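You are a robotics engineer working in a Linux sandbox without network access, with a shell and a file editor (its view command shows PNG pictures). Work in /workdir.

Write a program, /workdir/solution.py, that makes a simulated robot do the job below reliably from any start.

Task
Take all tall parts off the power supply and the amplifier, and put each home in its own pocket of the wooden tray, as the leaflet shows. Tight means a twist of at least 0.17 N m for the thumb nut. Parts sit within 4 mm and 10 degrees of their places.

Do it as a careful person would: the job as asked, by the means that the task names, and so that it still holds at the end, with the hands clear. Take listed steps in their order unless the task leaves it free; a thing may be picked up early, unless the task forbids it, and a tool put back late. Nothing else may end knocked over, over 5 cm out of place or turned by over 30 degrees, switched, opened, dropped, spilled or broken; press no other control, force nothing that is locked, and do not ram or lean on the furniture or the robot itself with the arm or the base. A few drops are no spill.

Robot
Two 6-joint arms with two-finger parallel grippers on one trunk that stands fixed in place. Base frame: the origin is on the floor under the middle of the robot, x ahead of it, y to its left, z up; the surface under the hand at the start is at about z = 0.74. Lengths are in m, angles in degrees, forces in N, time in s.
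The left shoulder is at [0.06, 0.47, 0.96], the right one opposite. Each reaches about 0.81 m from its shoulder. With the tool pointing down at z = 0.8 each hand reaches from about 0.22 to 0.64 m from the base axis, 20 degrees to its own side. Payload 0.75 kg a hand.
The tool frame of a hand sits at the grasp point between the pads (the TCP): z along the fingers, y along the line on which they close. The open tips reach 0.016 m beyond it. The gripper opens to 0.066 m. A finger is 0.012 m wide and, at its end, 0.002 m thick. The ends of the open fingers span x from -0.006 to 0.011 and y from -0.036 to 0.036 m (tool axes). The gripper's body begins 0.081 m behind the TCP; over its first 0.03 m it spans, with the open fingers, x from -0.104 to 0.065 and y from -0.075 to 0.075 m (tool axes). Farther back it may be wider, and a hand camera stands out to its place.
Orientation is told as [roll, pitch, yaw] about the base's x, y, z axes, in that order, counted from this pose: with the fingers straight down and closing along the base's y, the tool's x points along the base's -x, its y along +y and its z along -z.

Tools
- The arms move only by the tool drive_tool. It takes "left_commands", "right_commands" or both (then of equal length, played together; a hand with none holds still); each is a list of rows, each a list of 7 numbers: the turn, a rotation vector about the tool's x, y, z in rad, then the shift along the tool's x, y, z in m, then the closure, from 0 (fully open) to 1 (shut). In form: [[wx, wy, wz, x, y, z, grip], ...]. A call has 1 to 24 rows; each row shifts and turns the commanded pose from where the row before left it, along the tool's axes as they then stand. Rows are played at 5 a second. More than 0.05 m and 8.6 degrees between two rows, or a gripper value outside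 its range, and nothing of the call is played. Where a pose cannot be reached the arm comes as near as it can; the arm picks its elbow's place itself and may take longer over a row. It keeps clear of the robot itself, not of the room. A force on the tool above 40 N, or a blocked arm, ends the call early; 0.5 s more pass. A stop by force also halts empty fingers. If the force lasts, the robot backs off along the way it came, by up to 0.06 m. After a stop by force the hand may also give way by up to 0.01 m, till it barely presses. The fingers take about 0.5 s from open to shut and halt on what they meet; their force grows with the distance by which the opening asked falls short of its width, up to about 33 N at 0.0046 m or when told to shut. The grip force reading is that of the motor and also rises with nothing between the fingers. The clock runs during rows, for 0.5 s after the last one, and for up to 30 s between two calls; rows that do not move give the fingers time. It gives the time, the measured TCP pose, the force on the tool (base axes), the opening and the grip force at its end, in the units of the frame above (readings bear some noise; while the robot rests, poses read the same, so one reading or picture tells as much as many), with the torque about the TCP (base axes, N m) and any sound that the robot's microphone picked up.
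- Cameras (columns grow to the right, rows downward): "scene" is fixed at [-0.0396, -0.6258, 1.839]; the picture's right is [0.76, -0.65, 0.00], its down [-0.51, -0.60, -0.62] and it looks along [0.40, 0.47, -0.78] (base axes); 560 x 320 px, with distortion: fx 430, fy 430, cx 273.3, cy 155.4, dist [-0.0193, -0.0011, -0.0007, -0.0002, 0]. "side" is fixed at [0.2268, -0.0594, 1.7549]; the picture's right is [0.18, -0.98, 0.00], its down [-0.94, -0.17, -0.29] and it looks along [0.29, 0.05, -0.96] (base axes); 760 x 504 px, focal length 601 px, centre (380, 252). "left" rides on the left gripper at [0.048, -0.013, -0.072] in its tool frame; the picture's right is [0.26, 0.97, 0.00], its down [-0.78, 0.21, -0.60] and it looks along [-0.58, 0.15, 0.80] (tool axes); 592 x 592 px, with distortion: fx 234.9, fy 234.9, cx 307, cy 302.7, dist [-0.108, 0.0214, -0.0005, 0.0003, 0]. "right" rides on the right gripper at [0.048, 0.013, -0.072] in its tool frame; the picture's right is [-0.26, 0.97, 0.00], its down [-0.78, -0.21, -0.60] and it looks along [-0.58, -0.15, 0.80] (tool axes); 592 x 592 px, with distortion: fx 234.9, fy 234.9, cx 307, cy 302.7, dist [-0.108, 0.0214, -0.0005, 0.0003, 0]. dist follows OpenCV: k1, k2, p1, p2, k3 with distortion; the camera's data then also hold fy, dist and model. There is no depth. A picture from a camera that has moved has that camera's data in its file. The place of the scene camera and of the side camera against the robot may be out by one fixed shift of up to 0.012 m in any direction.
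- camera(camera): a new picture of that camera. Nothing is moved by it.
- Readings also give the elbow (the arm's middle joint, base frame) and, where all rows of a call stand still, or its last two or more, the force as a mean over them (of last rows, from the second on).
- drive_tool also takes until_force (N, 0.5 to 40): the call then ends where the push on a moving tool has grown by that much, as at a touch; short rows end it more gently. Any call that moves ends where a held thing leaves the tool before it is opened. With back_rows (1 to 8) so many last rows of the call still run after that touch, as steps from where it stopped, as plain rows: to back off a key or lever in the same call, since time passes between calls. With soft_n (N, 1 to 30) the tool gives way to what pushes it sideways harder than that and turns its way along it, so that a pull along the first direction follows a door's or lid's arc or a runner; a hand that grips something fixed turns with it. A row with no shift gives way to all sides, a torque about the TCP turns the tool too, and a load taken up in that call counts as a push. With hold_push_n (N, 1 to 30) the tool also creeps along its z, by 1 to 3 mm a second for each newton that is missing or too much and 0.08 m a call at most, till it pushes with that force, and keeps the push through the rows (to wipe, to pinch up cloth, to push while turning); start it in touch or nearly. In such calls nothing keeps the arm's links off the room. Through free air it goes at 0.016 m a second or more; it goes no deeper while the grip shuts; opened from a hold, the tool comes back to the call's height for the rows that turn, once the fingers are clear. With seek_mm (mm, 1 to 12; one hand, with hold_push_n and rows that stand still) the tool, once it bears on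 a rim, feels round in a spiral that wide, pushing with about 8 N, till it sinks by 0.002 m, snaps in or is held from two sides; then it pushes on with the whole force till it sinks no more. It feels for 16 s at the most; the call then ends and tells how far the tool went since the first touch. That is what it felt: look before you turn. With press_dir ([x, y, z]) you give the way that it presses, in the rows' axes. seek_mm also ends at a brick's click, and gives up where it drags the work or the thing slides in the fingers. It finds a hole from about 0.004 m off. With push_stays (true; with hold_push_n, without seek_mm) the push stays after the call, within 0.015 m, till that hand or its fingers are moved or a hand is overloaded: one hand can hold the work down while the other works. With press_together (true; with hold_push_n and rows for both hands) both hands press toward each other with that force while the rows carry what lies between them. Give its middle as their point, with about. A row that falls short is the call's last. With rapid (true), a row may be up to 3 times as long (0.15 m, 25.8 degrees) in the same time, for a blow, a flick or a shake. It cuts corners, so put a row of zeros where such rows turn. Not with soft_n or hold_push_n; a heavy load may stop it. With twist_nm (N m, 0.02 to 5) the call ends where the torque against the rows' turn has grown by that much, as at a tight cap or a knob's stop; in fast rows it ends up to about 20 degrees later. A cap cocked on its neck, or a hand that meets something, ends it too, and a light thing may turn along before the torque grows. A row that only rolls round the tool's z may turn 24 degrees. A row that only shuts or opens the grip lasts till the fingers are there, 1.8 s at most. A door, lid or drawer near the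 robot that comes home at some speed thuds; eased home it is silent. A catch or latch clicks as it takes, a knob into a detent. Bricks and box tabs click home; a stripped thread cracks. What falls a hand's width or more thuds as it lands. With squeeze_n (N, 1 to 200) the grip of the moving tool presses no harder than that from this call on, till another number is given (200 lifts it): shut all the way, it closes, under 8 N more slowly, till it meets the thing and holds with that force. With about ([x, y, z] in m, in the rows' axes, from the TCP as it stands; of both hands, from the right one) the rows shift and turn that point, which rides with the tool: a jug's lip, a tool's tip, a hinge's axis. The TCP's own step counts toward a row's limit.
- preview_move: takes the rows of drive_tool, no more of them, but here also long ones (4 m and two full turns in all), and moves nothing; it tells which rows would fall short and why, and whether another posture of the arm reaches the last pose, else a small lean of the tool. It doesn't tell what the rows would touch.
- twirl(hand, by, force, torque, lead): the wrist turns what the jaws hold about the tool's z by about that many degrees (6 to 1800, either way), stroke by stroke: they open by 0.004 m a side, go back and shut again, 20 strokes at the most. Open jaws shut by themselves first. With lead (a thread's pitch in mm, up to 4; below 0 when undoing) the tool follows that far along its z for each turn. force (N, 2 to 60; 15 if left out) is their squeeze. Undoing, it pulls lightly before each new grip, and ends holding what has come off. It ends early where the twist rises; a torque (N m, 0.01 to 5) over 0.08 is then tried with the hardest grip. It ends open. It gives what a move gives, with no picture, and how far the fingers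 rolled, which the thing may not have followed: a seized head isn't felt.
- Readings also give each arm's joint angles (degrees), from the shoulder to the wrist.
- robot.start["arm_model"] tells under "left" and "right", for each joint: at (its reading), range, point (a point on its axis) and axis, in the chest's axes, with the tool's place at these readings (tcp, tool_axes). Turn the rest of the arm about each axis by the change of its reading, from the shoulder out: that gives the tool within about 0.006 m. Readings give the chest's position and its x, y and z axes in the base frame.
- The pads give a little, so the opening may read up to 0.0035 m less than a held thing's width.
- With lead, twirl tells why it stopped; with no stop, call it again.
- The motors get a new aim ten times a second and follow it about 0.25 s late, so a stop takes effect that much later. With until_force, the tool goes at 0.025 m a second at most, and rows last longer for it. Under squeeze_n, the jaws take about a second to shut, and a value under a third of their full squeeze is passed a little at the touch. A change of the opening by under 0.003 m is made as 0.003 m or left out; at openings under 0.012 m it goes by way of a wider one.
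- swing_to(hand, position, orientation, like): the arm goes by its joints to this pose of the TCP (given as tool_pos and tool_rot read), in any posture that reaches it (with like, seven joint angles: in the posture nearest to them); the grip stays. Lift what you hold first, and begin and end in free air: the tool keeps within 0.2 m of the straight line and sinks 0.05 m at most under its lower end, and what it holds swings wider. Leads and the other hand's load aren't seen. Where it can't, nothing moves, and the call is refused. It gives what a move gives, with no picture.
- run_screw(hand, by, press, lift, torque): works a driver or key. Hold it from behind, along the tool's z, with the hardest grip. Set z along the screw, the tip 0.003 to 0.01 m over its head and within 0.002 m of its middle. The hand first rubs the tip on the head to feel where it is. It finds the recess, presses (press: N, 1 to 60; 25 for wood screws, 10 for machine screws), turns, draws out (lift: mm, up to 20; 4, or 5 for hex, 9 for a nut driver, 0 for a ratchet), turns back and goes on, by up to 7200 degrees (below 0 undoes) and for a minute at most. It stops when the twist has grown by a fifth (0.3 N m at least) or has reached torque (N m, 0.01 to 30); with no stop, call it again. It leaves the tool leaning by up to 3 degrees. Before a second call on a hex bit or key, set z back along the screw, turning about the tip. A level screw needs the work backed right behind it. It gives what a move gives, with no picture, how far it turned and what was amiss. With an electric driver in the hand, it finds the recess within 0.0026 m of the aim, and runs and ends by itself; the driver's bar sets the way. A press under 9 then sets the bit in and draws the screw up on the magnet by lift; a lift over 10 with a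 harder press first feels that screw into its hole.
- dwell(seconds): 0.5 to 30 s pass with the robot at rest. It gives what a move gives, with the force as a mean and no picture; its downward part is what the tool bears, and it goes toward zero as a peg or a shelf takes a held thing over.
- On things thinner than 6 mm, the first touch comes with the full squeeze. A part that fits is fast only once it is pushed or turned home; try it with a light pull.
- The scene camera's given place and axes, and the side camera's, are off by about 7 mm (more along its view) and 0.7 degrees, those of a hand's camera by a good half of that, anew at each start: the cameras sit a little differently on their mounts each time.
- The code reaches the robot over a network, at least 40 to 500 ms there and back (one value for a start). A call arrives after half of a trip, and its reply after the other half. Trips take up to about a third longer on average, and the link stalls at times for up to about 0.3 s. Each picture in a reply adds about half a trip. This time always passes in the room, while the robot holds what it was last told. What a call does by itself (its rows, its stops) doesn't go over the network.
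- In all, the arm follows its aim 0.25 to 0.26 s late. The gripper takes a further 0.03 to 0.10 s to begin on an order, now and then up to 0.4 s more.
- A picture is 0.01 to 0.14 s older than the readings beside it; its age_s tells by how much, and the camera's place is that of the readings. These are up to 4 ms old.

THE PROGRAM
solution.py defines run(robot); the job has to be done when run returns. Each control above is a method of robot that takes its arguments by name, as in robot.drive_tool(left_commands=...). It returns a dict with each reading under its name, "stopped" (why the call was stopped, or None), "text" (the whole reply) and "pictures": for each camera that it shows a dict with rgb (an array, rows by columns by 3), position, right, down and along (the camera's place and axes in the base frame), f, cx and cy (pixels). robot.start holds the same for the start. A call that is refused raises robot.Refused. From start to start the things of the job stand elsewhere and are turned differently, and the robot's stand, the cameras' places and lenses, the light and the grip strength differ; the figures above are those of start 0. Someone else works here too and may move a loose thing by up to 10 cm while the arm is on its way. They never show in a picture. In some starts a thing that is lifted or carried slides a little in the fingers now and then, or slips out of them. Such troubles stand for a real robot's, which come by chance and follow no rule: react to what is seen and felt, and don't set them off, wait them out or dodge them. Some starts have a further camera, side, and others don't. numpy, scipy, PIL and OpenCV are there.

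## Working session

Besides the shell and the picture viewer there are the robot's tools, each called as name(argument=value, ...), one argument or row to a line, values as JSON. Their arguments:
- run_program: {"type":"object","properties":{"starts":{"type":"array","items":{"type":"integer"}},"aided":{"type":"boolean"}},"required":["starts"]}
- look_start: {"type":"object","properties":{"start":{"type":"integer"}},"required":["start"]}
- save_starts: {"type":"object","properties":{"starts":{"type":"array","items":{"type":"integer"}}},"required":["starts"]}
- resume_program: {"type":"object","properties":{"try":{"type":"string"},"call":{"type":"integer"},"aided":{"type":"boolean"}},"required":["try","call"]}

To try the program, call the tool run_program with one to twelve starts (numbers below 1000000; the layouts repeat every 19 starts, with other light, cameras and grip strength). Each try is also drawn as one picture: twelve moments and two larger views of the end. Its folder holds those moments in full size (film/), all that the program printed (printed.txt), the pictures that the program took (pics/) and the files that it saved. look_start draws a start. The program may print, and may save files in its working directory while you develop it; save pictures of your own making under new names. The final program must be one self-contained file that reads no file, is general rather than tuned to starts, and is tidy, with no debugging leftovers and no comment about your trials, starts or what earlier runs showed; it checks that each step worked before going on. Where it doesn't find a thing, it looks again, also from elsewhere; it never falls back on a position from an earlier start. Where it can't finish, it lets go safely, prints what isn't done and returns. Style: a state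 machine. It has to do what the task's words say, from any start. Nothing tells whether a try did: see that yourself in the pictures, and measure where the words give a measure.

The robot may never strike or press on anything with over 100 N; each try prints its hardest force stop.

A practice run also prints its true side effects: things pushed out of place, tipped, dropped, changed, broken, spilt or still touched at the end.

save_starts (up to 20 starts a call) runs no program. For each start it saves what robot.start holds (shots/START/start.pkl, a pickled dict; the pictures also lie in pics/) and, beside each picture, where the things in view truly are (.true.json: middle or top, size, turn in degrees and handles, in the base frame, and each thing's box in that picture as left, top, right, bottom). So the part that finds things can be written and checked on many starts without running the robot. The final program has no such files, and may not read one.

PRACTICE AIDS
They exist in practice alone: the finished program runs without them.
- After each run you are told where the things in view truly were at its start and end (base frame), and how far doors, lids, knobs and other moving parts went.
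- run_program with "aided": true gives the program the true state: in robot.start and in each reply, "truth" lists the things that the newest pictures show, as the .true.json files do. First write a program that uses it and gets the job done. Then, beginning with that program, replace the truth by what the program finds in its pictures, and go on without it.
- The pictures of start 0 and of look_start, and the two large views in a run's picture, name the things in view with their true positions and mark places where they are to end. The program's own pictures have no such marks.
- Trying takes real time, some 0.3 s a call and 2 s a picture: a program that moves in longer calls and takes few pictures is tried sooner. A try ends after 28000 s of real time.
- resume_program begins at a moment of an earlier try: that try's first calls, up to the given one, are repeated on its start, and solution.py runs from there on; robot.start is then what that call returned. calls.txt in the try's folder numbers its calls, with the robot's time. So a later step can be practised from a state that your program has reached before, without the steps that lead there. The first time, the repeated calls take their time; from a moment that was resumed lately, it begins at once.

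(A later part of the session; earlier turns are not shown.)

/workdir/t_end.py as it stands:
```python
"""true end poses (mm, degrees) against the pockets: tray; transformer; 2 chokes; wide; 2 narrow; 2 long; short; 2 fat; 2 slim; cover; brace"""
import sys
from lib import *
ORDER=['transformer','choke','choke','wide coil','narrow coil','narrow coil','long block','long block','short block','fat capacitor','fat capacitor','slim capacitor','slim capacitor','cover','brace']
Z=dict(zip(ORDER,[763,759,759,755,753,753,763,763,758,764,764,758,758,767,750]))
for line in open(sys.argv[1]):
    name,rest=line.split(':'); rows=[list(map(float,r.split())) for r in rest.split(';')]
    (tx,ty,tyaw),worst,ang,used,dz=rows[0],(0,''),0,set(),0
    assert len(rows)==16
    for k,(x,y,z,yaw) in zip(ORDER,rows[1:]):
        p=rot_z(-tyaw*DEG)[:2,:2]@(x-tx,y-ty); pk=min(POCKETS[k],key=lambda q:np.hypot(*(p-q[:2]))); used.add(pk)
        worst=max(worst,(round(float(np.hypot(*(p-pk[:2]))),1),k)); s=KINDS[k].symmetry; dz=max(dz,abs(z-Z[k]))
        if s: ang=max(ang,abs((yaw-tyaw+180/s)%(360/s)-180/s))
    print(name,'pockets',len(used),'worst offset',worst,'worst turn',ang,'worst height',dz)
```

run_program(
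  starts=[800,801,802,803,804,805,806,807,808,809],
)

```text
start 800: the program ran to its end; ended at 1527 s after 775 calls; force stops 0; side effects: none; picture: runs/032_start800/film.png
truly, at the start (base frame, m): pocket tray middle [0.482, -0.041, 0.746], turned -87.0 degrees; main transformer middle [0.51, 0.333, 0.764], turned -90.0 degrees; little choke middle [0.578, 0.25, 0.76], turned -90.0 degrees; little choke middle [0.442, 0.25, 0.76], turned -90.0 degrees; wide ring coil middle [0.51, 0.25, 0.755], turned -90.0 degrees; narrow ring coil middle [0.442, -0.341, 0.753], turned -90.0 degrees; narrow ring coil middle [0.442, -0.449, 0.753], turned -90.0 degrees; long cooling block middle [0.566, -0.341, 0.764], turned -90.0 degrees; long cooling block middle [0.566, -0.449, 0.764], turned -90.0 degrees; short cooling block middle [0.465, -0.395, 0.759], turned -90.0 degrees; fat capacitor middle [0.58, -0.395, 0.765], turned -90.0 degrees; fat capacitor middle [0.526, -0.395, 0.765], turned -90.0 degrees; slim capacitor middle [0.499, -0.341, 0.759], turned -90.0 degrees; slim capacitor middle [0.499, -0.449, 0.759], turned -90.0 degrees; shield cover middle [0.748, 0.243, 0.761], turned -34.0 degrees; steel brace middle [0.51, 0.333, 0.793], turned -90.0 degrees
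truly, at the end (base frame, m): pocket tray middle [0.482, -0.042, 0.746], turned -86.0 degrees; main transformer middle [0.506, 0.147, 0.763], turned -86.0 degrees; little choke middle [0.51, 0.092, 0.759], turned -86.0 degrees; little choke middle [0.512, 0.045, 0.759], turned -86.0 degrees; wide ring coil middle [0.445, 0.144, 0.755], turned -102.0 degrees; narrow ring coil middle [0.449, 0.039, 0.753], turned -100.0 degrees; narrow ring coil middle [0.446, 0.089, 0.753], turned 64.0 degrees; long cooling block middle [0.494, -0.121, 0.763], turned -86.0 degrees; long cooling block middle [0.498, -0.158, 0.763], turned -86.0 degrees; short cooling block middle [0.452, -0.201, 0.758], turned -86.0 degrees; fat capacitor middle [0.534, -0.196, 0.764], turned -71.0 degrees; fat capacitor middle [0.494, -0.199, 0.764], turned -72.0 degrees; slim capacitor middle [0.479, -0.237, 0.758], turned -71.0 degrees; slim capacitor middle [0.523, -0.235, 0.758], turned -56.0 degrees; shield cover middle [0.526, -0.02, 0.767], turned -87.0 degrees; steel brace middle [0.493, -0.081, 0.75], turned 93.0 degrees
All parts are in their pockets.

start 801: the program ran to its end; ended at 1959 s after 769 calls; force stops 0; side effects: none; picture: runs/032_start801/film.png
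truly, at the start (base frame, m): pocket tray middle [0.479, -0.017, 0.746], turned -84.0 degrees; main transformer middle [0.51, 0.383, 0.764], turned -90.0 degrees; little choke middle [0.578, 0.3, 0.76], turned -90.0 degrees; little choke middle [0.442, 0.3, 0.76], turned -90.0 degrees; wide ring coil middle [0.51, 0.3, 0.755], turned -90.0 degrees; narrow ring coil middle [0.442, -0.291, 0.753], turned -90.0 degrees; narrow ring coil middle [0.442, -0.399, 0.753], turned -90.0 degrees; long cooling block middle [0.566, -0.291, 0.764], turned -90.0 degrees; long cooling block middle [0.566, -0.399, 0.764], turned -90.0 degrees; short cooling block middle [0.465, -0.345, 0.759], turned -90.0 degrees; fat capacitor middle [0.58, -0.345, 0.765], turned -90.0 degrees; fat capacitor middle [0.526, -0.345, 0.765], turned -90.0 degrees; slim capacitor middle [0.499, -0.291, 0.759], turned -90.0 degrees; slim capacitor middle [0.499, -0.399, 0.759], turned -90.0 degrees; shield cover middle [0.733, 0.351, 0.761], turned -71.0 degrees; steel brace middle [0.51, 0.383, 0.793], turned -90.0 degrees
truly, at the end (base frame, m): pocket tray middle [0.478, -0.019, 0.746], turned -84.0 degrees; main transformer middle [0.494, 0.169, 0.763], turned -84.0 degrees; little choke middle [0.499, 0.116, 0.759], turned -84.0 degrees; little choke middle [0.503, 0.07, 0.759], turned -83.0 degrees; wide ring coil middle [0.432, 0.164, 0.755], turned -113.0 degrees; narrow ring coil middle [0.442, 0.061, 0.753], turned -97.0 degrees; narrow ring coil middle [0.437, 0.11, 0.753], turned 21.0 degrees; long cooling block middle [0.494, -0.098, 0.763], turned -84.0 degrees; long cooling block middle [0.497, -0.136, 0.763], turned -84.0 degrees; short cooling block middle [0.454, -0.18, 0.758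], turned -84.0 degrees; fat capacitor middle [0.538, -0.171, 0.764], turned -69.0 degrees; fat capacitor middle [0.497, -0.175, 0.764], turned -69.0 degrees; slim capacitor middle [0.528, -0.211, 0.758], turned -68.0 degrees; slim capacitor middle [0.485, -0.215, 0.758], turned -66.0 degrees; shield cover middle [0.521, 0.005, 0.767], turned -84.0 degrees; steel brace middle [0.49, -0.056, 0.75], turned 96.0 degrees
All parts are in their pockets.

start 802: the program ran to its end; ended at 1954 s after 845 calls; force stops 0; side effects: none; picture: runs/032_start802/film.png
truly, at the start (base frame, m): pocket tray middle [0.528, -0.003, 0.746], turned -87.0 degrees; main transformer middle [0.51, 0.383, 0.764], turned -90.0 degrees; little choke middle [0.578, 0.3, 0.76], turned -90.0 degrees; little choke middle [0.442, 0.3, 0.76], turned -90.0 degrees; wide ring coil middle [0.51, 0.3, 0.755], turned -90.0 degrees; narrow ring coil middle [0.442, -0.291, 0.753], turned -90.0 degrees; narrow ring coil middle [0.442, -0.399, 0.753], turned -90.0 degrees; long cooling block middle [0.566, -0.291, 0.764], turned -90.0 degrees; long cooling block middle [0.566, -0.399, 0.764], turned -90.0 degrees; short cooling block middle [0.465, -0.345, 0.759], turned -90.0 degrees; fat capacitor middle [0.58, -0.345, 0.765], turned -90.0 degrees; fat capacitor middle [0.526, -0.345, 0.765], turned -90.0 degrees; slim capacitor middle [0.499, -0.291, 0.759], turned -90.0 degrees; slim capacitor middle [0.499, -0.399, 0.759], turned -90.0 degrees; shield cover middle [0.387, 0.255, 0.766], turned 86.0 degrees; steel brace middle [0.51, 0.383, 0.793], turned -90.0 degrees
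truly, at the end (base frame, m): pocket tray middle [0.528, -0.003, 0.746], turned -87.0 degrees; main transformer middle [0.554, 0.185, 0.763], turned -87.0 degrees; little choke middle [0.558, 0.131, 0.759], turned -88.0 degrees; little choke middle [0.562, 0.081, 0.759], turned -87.0 degrees; wide ring coil middle [0.492, 0.182, 0.755], turned -100.0 degrees; narrow ring coil middle [0.498, 0.079, 0.753], turned -115.0 degrees; narrow ring coil middle [0.495, 0.129, 0.753], turned -29.0 degrees; long cooling block middle [0.54, -0.082, 0.763], turned -87.0 degrees; long cooling block middle [0.542, -0.121, 0.763], turned -87.0 degrees; short cooling block middle [0.496, -0.162, 0.758], turned -87.0 degrees; fat capacitor middle [0.58, -0.16, 0.764], turned -72.0 degrees; fat capacitor middle [0.537, -0.162, 0.764], turned -73.0 degrees; slim capacitor middle [0.567, -0.199, 0.758], turned -72.0 degrees; slim capacitor middle [0.522, -0.201, 0.758], turned -72.0 degrees; shield cover middle [0.571, 0.018, 0.767], turned -87.0 degrees; steel brace middle [0.539, -0.042, 0.75], turned 92.0 degrees
pull: stopped in row 6 (left hand): the held thing left the tool; the commanded pose is now the measured one
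All parts are in their pockets.

start 803: the program ran to its end; ended at 1904 s after 963 calls; force stops 0; side effects: none; picture: runs/032_start803/film.png
truly, at the start (base frame, m): pocket tray middle [0.484, -0.018, 0.746], turned 94.0 degrees; main transformer middle [0.51, 0.383, 0.764], turned -90.0 degrees; little choke middle [0.578, 0.3, 0.76], turned -90.0 degrees; little choke middle [0.442, 0.3, 0.76], turned -90.0 degrees; wide ring coil middle [0.51, 0.3, 0.755], turned -90.0 degrees; narrow ring coil middle [0.442, -0.291, 0.753], turned -90.0 degrees; narrow ring coil middle [0.442, -0.399, 0.753], turned -90.0 degrees; long cooling block middle [0.566, -0.291, 0.764], turned -90.0 degrees; long cooling block middle [0.566, -0.399, 0.764], turned -90.0 degrees; short cooling block middle [0.465, -0.345, 0.759], turned -90.0 degrees; fat capacitor middle [0.58, -0.345, 0.765], turned -90.0 degrees; fat capacitor middle [0.526, -0.345, 0.765], turned -90.0 degrees; slim capacitor middle [0.499, -0.291, 0.759], turned -90.0 degrees; slim capacitor middle [0.499, -0.399, 0.759], turned -90.0 degrees; shield cover middle [0.633, 0.405, 0.766], turned -99.0 degrees; steel brace middle [0.51, 0.383, 0.793], turned -90.0 degrees
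truly, at the end (base frame, m): pocket tray middle [0.483, -0.018, 0.746], turned 93.0 degrees; main transformer middle [0.458, -0.206, 0.763], turned 93.0 degrees; little choke middle [0.455, -0.151, 0.759], turned 94.0 degrees; little choke middle [0.452, -0.104, 0.759], turned 94.0 degrees; wide ring coil middle [0.521, -0.204, 0.755], turned -117.0 degrees; narrow ring coil middle [0.513, -0.101, 0.753], turned -72.0 degrees; narrow ring coil middle [0.518, -0.148, 0.753], turned -72.0 degrees; long cooling block middle [0.469, 0.06, 0.763], turned 93.0 degrees; long cooling block middle [0.467, 0.098, 0.763], turned 93.0 degrees; short cooling block middle [0.513, 0.143, 0.758], turned 93.0 degrees; fat capacitor middle [0.47, 0.14, 0.764], turned -86.0 degrees; fat capacitor middle [0.429, 0.138, 0.764], turned -86.0 degrees; slim capacitor middle [0.484, 0.18, 0.758], turned -131.0 degrees; slim capacitor middle [0.44, 0.175, 0.758], turned -132.0 degrees; shield cover middle [0.441, -0.042, 0.767], turned -87.0 degrees; steel brace middle [0.472, 0.02, 0.75], turned -86.0 degrees
All parts are in their pockets.

start 804: the program ran to its end; ended at 1721 s after 766 calls; force stops 0; side effects: none; picture: runs/032_start804/film.png
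truly, at the start (base frame, m): pocket tray middle [0.551, 0.021, 0.746], turned -89.0 degrees; main transformer middle [0.51, 0.383, 0.764], turned -90.0 degrees; little choke middle [0.578, 0.3, 0.76], turned -90.0 degrees; little choke middle [0.442, 0.3, 0.76], turned -90.0 degrees; wide ring coil middle [0.51, 0.3, 0.755], turned -90.0 degrees; narrow ring coil middle [0.442, -0.291, 0.753], turned -90.0 degrees; narrow ring coil middle [0.442, -0.399, 0.753], turned -90.0 degrees; long cooling block middle [0.566, -0.291, 0.764], turned -90.0 degrees; long cooling block middle [0.566, -0.399, 0.764], turned -90.0 degrees; short cooling block middle [0.465, -0.345, 0.759], turned -90.0 degrees; fat capacitor middle [0.58, -0.345, 0.765], turned -90.0 degrees; fat capacitor middle [0.526, -0.345, 0.765], turned -90.0 degrees; slim capacitor middle [0.499, -0.291, 0.759], turned -90.0 degrees; slim capacitor middle [0.499, -0.399, 0.759], turned -90.0 degrees; shield cover middle [0.492, 0.465, 0.761], turned 28.0 degrees; steel brace middle [0.51, 0.383, 0.793], turned -90.0 degrees
truly, at the end (base frame, m): pocket tray middle [0.55, 0.022, 0.746], turned -89.0 degrees; main transformer middle [0.584, 0.207, 0.763], turned -89.0 degrees; little choke middle [0.586, 0.153, 0.759], turned -89.0 degrees; little choke middle [0.585, 0.106, 0.759], turned -89.0 degrees; wide ring coil middle [0.524, 0.207, 0.755], turned -104.0 degrees; narrow ring coil middle [0.522, 0.106, 0.753], turned -75.0 degrees; narrow ring coil middle [0.522, 0.154, 0.753], turned -30.0 degrees; long cooling block middle [0.558, -0.057, 0.763], turned -89.0 degrees; long cooling block middle [0.559, -0.095, 0.763], turned -89.0 degrees; short cooling block middle [0.512, -0.136, 0.758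], turned -89.0 degrees; fat capacitor middle [0.597, -0.137, 0.764], turned -74.0 degrees; fat capacitor middle [0.555, -0.136, 0.764], turned -74.0 degrees; slim capacitor middle [0.539, -0.174, 0.758], turned -74.0 degrees; slim capacitor middle [0.581, -0.175, 0.758], turned -74.0 degrees; shield cover middle [0.595, 0.042, 0.767], turned 91.0 degrees; steel brace middle [0.56, -0.017, 0.75], turned 90.0 degrees
All parts are in their pockets.

start 805: the program ran to its end; ended at 1679 s after 787 calls; force stops 0; side effects: none; picture: runs/032_start805/film.png
truly, at the start (base frame, m): pocket tray middle [0.505, -0.012, 0.746], turned -90.0 degrees; main transformer middle [0.51, 0.383, 0.764], turned -90.0 degrees; little choke middle [0.578, 0.3, 0.76], turned -90.0 degrees; little choke middle [0.442, 0.3, 0.76], turned -90.0 degrees; wide ring coil middle [0.51, 0.3, 0.755], turned -90.0 degrees; narrow ring coil middle [0.442, -0.291, 0.753], turned -90.0 degrees; narrow ring coil middle [0.442, -0.399, 0.753], turned -90.0 degrees; long cooling block middle [0.566, -0.291, 0.764], turned -90.0 degrees; long cooling block middle [0.566, -0.399, 0.764], turned -90.0 degrees; short cooling block middle [0.465, -0.345, 0.759], turned -90.0 degrees; fat capacitor middle [0.58, -0.345, 0.765], turned -90.0 degrees; fat capacitor middle [0.526, -0.345, 0.765], turned -90.0 degrees; slim capacitor middle [0.499, -0.291, 0.759], turned -90.0 degrees; slim capacitor middle [0.499, -0.399, 0.759], turned -90.0 degrees; shield cover middle [0.628, 0.381, 0.767], turned -45.0 degrees; steel brace middle [0.51, 0.383, 0.793], turned -90.0 degrees
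truly, at the end (base frame, m): pocket tray middle [0.505, -0.012, 0.746], turned -90.0 degrees; main transformer middle [0.541, 0.174, 0.763], turned -90.0 degrees; little choke middle [0.541, 0.119, 0.759], turned -90.0 degrees; little choke middle [0.541, 0.07, 0.759], turned -90.0 degrees; wide ring coil middle [0.477, 0.176, 0.755], turned -103.0 degrees; narrow ring coil middle [0.477, 0.069, 0.753], turned 30.0 degrees; narrow ring coil middle [0.479, 0.12, 0.753], turned -31.0 degrees; long cooling block middle [0.514, -0.092, 0.763], turned -89.0 degrees; long cooling block middle [0.513, -0.129, 0.763], turned -89.0 degrees; short cooling block middle [0.464, -0.169, 0.758], turned -89.0 degrees; fat capacitor middle [0.549, -0.171, 0.764], turned -75.0 degrees; fat capacitor middle [0.51, -0.169, 0.764], turned -75.0 degrees; slim capacitor middle [0.535, -0.21, 0.758], turned -74.0 degrees; slim capacitor middle [0.49, -0.21, 0.758], turned -75.0 degrees; shield cover middle [0.55, 0.007, 0.767], turned -90.0 degrees; steel brace middle [0.514, -0.051, 0.75], turned 90.0 degrees
All parts are in their pockets.

start 806: the program ran to its end; ended at 1552 s after 780 calls; force stops 0; side effects: none; picture: runs/032_start806/film.png
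truly, at the start (base frame, m): pocket tray middle [0.508, -0.016, 0.746], turned -91.0 degrees; main transformer middle [0.51, 0.383, 0.764], turned -90.0 degrees; little choke middle [0.578, 0.3, 0.76], turned -90.0 degrees; little choke middle [0.442, 0.3, 0.76], turned -90.0 degrees; wide ring coil middle [0.51, 0.3, 0.755], turned -90.0 degrees; narrow ring coil middle [0.442, -0.291, 0.753], turned -90.0 degrees; narrow ring coil middle [0.442, -0.399, 0.753], turned -90.0 degrees; long cooling block middle [0.566, -0.291, 0.764], turned -90.0 degrees; long cooling block middle [0.566, -0.399, 0.764], turned -90.0 degrees; short cooling block middle [0.465, -0.345, 0.759], turned -90.0 degrees; fat capacitor middle [0.58, -0.345, 0.765], turned -90.0 degrees; fat capacitor middle [0.526, -0.345, 0.765], turned -90.0 degrees; slim capacitor middle [0.499, -0.291, 0.759], turned -90.0 degrees; slim capacitor middle [0.499, -0.399, 0.759], turned -90.0 degrees; shield cover middle [0.444, 0.446, 0.767], turned -158.0 degrees; steel brace middle [0.51, 0.383, 0.793], turned -90.0 degrees
truly, at the end (base frame, m): pocket tray middle [0.506, -0.014, 0.746], turned -90.0 degrees; main transformer middle [0.543, 0.171, 0.763], turned -90.0 degrees; little choke middle [0.543, 0.118, 0.759], turned -90.0 degrees; little choke middle [0.543, 0.069, 0.759], turned -91.0 degrees; wide ring coil middle [0.481, 0.171, 0.755], turned -104.0 degrees; narrow ring coil middle [0.481, 0.068, 0.753], turned 40.0 degrees; narrow ring coil middle [0.479, 0.12, 0.753], turned -46.0 degrees; long cooling block middle [0.512, -0.095, 0.763], turned -91.0 degrees; long cooling block middle [0.512, -0.133, 0.763], turned -90.0 degrees; short cooling block middle [0.464, -0.173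, 0.758], turned -91.0 degrees; fat capacitor middle [0.547, -0.173, 0.764], turned -120.0 degrees; fat capacitor middle [0.506, -0.173, 0.764], turned -75.0 degrees; slim capacitor middle [0.49, -0.211, 0.758], turned -75.0 degrees; slim capacitor middle [0.534, -0.211, 0.758], turned -76.0 degrees; shield cover middle [0.55, 0.006, 0.767], turned 90.0 degrees; steel brace middle [0.515, -0.053, 0.75], turned 90.0 degrees
All parts are in their pockets.

start 807: the program ran to its end; ended at 2013 s after 1060 calls; force stops 0; side effects: none; picture: runs/032_start807/film.png
truly, at the start (base frame, m): pocket tray middle [0.502, -0.038, 0.746], turned 82.0 degrees; main transformer middle [0.51, 0.333, 0.764], turned -90.0 degrees; little choke middle [0.578, 0.25, 0.76], turned -90.0 degrees; little choke middle [0.442, 0.25, 0.76], turned -90.0 degrees; wide ring coil middle [0.51, 0.25, 0.755], turned -90.0 degrees; narrow ring coil middle [0.442, -0.341, 0.753], turned -90.0 degrees; narrow ring coil middle [0.442, -0.449, 0.753], turned -90.0 degrees; long cooling block middle [0.566, -0.341, 0.764], turned -90.0 degrees; long cooling block middle [0.566, -0.449, 0.764], turned -90.0 degrees; short cooling block middle [0.465, -0.395, 0.759], turned -90.0 degrees; fat capacitor middle [0.58, -0.395, 0.765], turned -90.0 degrees; fat capacitor middle [0.526, -0.395, 0.765], turned -90.0 degrees; slim capacitor middle [0.499, -0.341, 0.759], turned -90.0 degrees; slim capacitor middle [0.499, -0.449, 0.759], turned -90.0 degrees; shield cover middle [0.477, 0.458, 0.761], turned 109.0 degrees; steel brace middle [0.51, 0.333, 0.793], turned -90.0 degrees
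truly, at the end (base frame, m): pocket tray middle [0.501, -0.038, 0.746], turned 82.0 degrees; main transformer middle [0.44, -0.216, 0.763], turned 82.0 degrees; little choke middle [0.449, -0.163, 0.759], turned 82.0 degrees; little choke middle [0.453, -0.116, 0.759], turned 82.0 degrees; wide ring coil middle [0.501, -0.227, 0.755], turned -143.0 degrees; narrow ring coil middle [0.515, -0.127, 0.753], turned -25.0 degrees; narrow ring coil middle [0.509, -0.172, 0.753], turned -53.0 degrees; long cooling block middle [0.505, 0.043, 0.763], turned 83.0 degrees; long cooling block middle [0.511, 0.079, 0.763], turned 82.0 degrees; short cooling block middle [0.562, 0.112, 0.758], turned 82.0 degrees; fat capacitor middle [0.519, 0.117, 0.764], turned -23.0 degrees; fat capacitor middle [0.481, 0.123, 0.764], turned -24.0 degrees; slim capacitor middle [0.498, 0.159, 0.758], turned -23.0 degrees; slim capacitor middle [0.542, 0.153, 0.758], turned -7.0 degrees; shield cover middle [0.456, -0.051, 0.767], turned 83.0 degrees; steel brace middle [0.5, 0.002, 0.75], turned 82.0 degrees
All parts are in their pockets.

start 808: the program ran to its end; ended at 1872 s after 980 calls; force stops 0; side effects: none; picture: runs/032_start808/film.png
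truly, at the start (base frame, m): pocket tray middle [0.504, -0.01, 0.746], turned 77.0 degrees; main transformer middle [0.51, 0.383, 0.764], turned -90.0 degrees; little choke middle [0.578, 0.3, 0.76], turned -90.0 degrees; little choke middle [0.442, 0.3, 0.76], turned -90.0 degrees; wide ring coil middle [0.51, 0.3, 0.755], turned -90.0 degrees; narrow ring coil middle [0.442, -0.291, 0.753], turned -90.0 degrees; narrow ring coil middle [0.442, -0.399, 0.753], turned -90.0 degrees; long cooling block middle [0.566, -0.291, 0.764], turned -90.0 degrees; long cooling block middle [0.566, -0.399, 0.764], turned -90.0 degrees; short cooling block middle [0.465, -0.345, 0.759], turned -90.0 degrees; fat capacitor middle [0.58, -0.345, 0.765], turned -90.0 degrees; fat capacitor middle [0.526, -0.345, 0.765], turned -90.0 degrees; slim capacitor middle [0.499, -0.291, 0.759], turned -90.0 degrees; slim capacitor middle [0.499, -0.399, 0.759], turned -90.0 degrees; shield cover middle [0.682, 0.242, 0.761], turned 3.0 degrees; steel brace middle [0.51, 0.383, 0.793], turned -90.0 degrees
truly, at the end (base frame, m): pocket tray middle [0.504, -0.01, 0.746], turned 77.0 degrees; main transformer middle [0.425, -0.182, 0.763], turned 76.0 degrees; little choke middle [0.438, -0.129, 0.759], turned 76.0 degrees; little choke middle [0.45, -0.082, 0.759], turned 77.0 degrees; wide ring coil middle [0.486, -0.196, 0.755], turned -133.0 degrees; narrow ring coil middle [0.509, -0.098, 0.753], turned -73.0 degrees; narrow ring coil middle [0.496, -0.146, 0.753], turned -74.0 degrees; long cooling block middle [0.514, 0.068, 0.763], turned 77.0 degrees; long cooling block middle [0.522, 0.108, 0.763], turned 77.0 degrees; short cooling block middle [0.579, 0.134, 0.758],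 turned 76.0 degrees; fat capacitor middle [0.536, 0.145, 0.764], turned -13.0 degrees; fat capacitor middle [0.496, 0.153, 0.764], turned -13.0 degrees; slim capacitor middle [0.564, 0.177, 0.758], turned -13.0 degrees; slim capacitor middle [0.519, 0.189, 0.758], turned -13.0 degrees; shield cover middle [0.457, -0.02, 0.767], turned -103.0 degrees; steel brace middle [0.505, 0.029, 0.75], turned -104.0 degrees
All parts are in their pockets.

start 809: the program ran to its end; ended at 1585 s after 790 calls; force stops 0; side effects: none; picture: runs/032_start809/film.png
truly, at the start (base frame, m): pocket tray middle [0.474, -0.013, 0.746], turned -90.0 degrees; main transformer middle [0.51, 0.383, 0.764], turned -90.0 degrees; little choke middle [0.578, 0.3, 0.76], turned -90.0 degrees; little choke middle [0.442, 0.3, 0.76], turned -90.0 degrees; wide ring coil middle [0.51, 0.3, 0.755], turned -90.0 degrees; narrow ring coil middle [0.442, -0.291, 0.753], turned -90.0 degrees; narrow ring coil middle [0.442, -0.399, 0.753], turned -90.0 degrees; long cooling block middle [0.566, -0.291, 0.764], turned -90.0 degrees; long cooling block middle [0.566, -0.399, 0.764], turned -90.0 degrees; short cooling block middle [0.465, -0.345, 0.759], turned -90.0 degrees; fat capacitor middle [0.58, -0.345, 0.765], turned -90.0 degrees; fat capacitor middle [0.526, -0.345, 0.765], turned -90.0 degrees; slim capacitor middle [0.499, -0.291, 0.759], turned -90.0 degrees; slim capacitor middle [0.499, -0.399, 0.759], turned -90.0 degrees; shield cover middle [0.391, 0.425, 0.766], turned -95.0 degrees; steel brace middle [0.51, 0.383, 0.793], turned -90.0 degrees
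truly, at the end (base frame, m): pocket tray middle [0.474, -0.013, 0.746], turned -90.0 degrees; main transformer middle [0.51, 0.173, 0.763], turned -90.0 degrees; little choke middle [0.511, 0.118, 0.759], turned -90.0 degrees; little choke middle [0.511, 0.07, 0.759], turned -90.0 degrees; wide ring coil middle [0.449, 0.174, 0.755], turned -119.0 degrees; narrow ring coil middle [0.448, 0.07, 0.753], turned 96.0 degrees; narrow ring coil middle [0.449, 0.119, 0.753], turned -15.0 degrees; long cooling block middle [0.483, -0.092, 0.763], turned -89.0 degrees; long cooling block middle [0.483, -0.13, 0.763], turned -90.0 degrees; short cooling block middle [0.433, -0.172, 0.758], turned -90.0 degrees; fat capacitor middle [0.477, -0.171, 0.764], turned -75.0 degrees; fat capacitor middle [0.518, -0.171, 0.764], turned -75.0 degrees; slim capacitor middle [0.46, -0.21, 0.758], turned -75.0 degrees; slim capacitor middle [0.503, -0.209, 0.758], turned -75.0 degrees; shield cover middle [0.52, 0.005, 0.767], turned 90.0 degrees; steel brace middle [0.482, -0.052, 0.75], turned 90.0 degrees
All parts are in their pockets.
```

```bash
cd /workdir && cat > end032.txt <<'EOF'
800:482 -42 -86;506 147 763 -86;510 92 759 -86;512 45 759 -86;445 144 755 -102;449 39 753 -100;446 89 753 64;494 -121 763 -86;498 -158 763 -86;452 -201 758 -86;534 -196 764 -71;494 -199 764 -72;479 -237 758 -71;523 -235 758 -56;526 -20 767 -87;493 -81 750 93
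801:478 -19 -84;494 169 763 -84;499 116 759 -84;503 70 759 -83;432 164 755 -113;442 61 753 -97;437 110 753 21;494 -98 763 -84;497 -136 763 -84;454 -180 758 -84;538 -171 764 -69;497 -175 764 -69;528 -211 758 -68;485 -215 758 -66;521 5 767 -84;490 -56 750 96
802:528 -3 -87;554 185 763 -87;558 131 759 -88;562 81 759 -87;492 182 755 -100;498 79 753 -115;495 129 753 -29;540 -82 763 -87;542 -121 763 -87;496 -162 758 -87;580 -160 764 -72;537 -162 764 -73;567 -199 758 -72;522 -201 758 -72;571 18 767 -87;539 -42 750 92
803:483 -18 93;458 -206 763 93;455 -151 759 94;452 -104 759 94;521 -204 755 -117;513 -101 753 -72;518 -148 753 -72;469 60 763 93;467 98 763 93;513 143 758 93;470 140 764 -86;429 138 764 -86;484 180 758 -131;440 175 758 -132;441 -42 767 -87;472 20 750 -86
804:550 22 -89;584 207 763 -89;586 153 759 -89;585 106 759 -89;524 207 755 -104;522 106 753 -75;522 154 753 -30;558 -57 763 -89;559 -95 763 -89;512 -136 758 -89;597 -137 764 -74;555 -136 764 -74;539 -174 758 -74;581 -175 758 -74;595 42 767 91;560 -17 750 90
805:505 -12 -90;541 174 763 -90;541 119 759 -90;541 70 759 -90;477 176 755 -103;477 69 753 30;479 120 753 -31;514 -92 763 -89;513 -129 763 -89;464 -169 758 -89;549 -171 764 -75;510 -169 764 -75;535 -210 758 -74;490 -210 758 -75;550 7 767 -90;514 -51 750 90
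806:506 -14 -90;543 171 763 -90;543 118 759 -90;543 69 759 -91;481 171 755 -104;481 68 753 40;479 120 753 -46;512 -95 763 -91;512 -133 763 -90;464 -173 758 -91;547 -173 764 -120;506 -173 764 -75;490 -211 758 -75;534 -211 758 -76;550 6 767 90;515 -53 750 90
807:501 -38 82;440 -216 763 82;449 -163 759 82;453 -116 759 82;501 -227 755 -143;515 -127 753 -25;509 -172 753 -53;505 43 763 83;511 79 763 82;562 112 758 82;519 117 764 -23;481 123 764 -24;498 159 758 -23;542 153 758 -7;456 -51 767 83;500 2 750 82
808:504 -10 77;425 -182 763 76;438 -129 759 76;450 -82 759 77;486 -196 755 -133;509 -98 753 -73;496 -146 753 -74;514 68 763 77;522 108 763 77;579 134 758 76;536 145 764 -13;496 153 764 -13;564 177 758 -13;519 189 758 -13;457 -20 767 -103;505 29 750 -104
809:474 -13 -90;510 173 763 -90;511 118 759 -90;511 70 759 -90;449 174 755 -119;448 70 753 96;449 119 753 -15;483 -92 763 -89;483 -130 763 -90;433 -172 758 -90;477 -171 764 -75;518 -171 764 -75;460 -210 758 -75;503 -209 758 -75;520 5 767 90;482 -52 750 90
EOF
python3 t_end.py end032.txt; python3 t_end2.py end032.txt | head -10; python3 t_sheet.py 032 end032.txt; cmp solution.py lib032.py && cmp solution.py runs/032_start809/solution.py && echo "final = tested"
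```

```text
800 pockets 15 worst offset (3.2, 'wide coil') worst turn 1.0 worst height 0
801 pockets 15 worst offset (2.4, 'choke') worst turn 1.0 worst height 0
802 pockets 15 worst offset (3.3, 'choke') worst turn 1.0 worst height 0
803 pockets 15 worst offset (3.1, 'slim capacitor') worst turn 1.0 worst height 0
804 pockets 15 worst offset (3.6, 'wide coil') worst turn 1.0 worst height 0
805 pockets 15 worst offset (3.5, 'narrow coil') worst turn 1.0 worst height 0
806 pockets 15 worst offset (3.2, 'fat capacitor') worst turn 1.0 worst height 0
807 pockets 15 worst offset (2.2, 'narrow coil') worst turn 1.0 worst height 0
808 pockets 15 worst offset (4.1, 'narrow coil') worst turn 1.0 worst height 0
809 pockets 15 worst offset (3.0, 'cover') worst turn 1.0 worst height 0
800 da -0.5 wide [-1.4  0.7] worst 2.4 narrow coil
801 da 0.0 wide [-0.8  0.2] worst 2.1 cover
802 da -0.5 wide [-0.9 -2.1] worst 2.4 narrow coil
803 da 0.5 wide [-2.  -0.8] worst 2.1 wide coil
804 da -0.5 wide [0.3 1.4] worst 1.9 long block
805 da -0.1 wide [-2.4 -2.5] worst 3.5 narrow coil
806 da -0.5 wide [0.7 0.2] worst 2.7 narrow coil
807 da 0.0 wide [-0.7  0.6] worst 2.1 fat capacitor
808 da -0.4 wide [1.  0.2] worst 2.8 narrow coil
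809 da -0.2 wide [-1.4  0.1] worst 2.1 cover
final = tested
```

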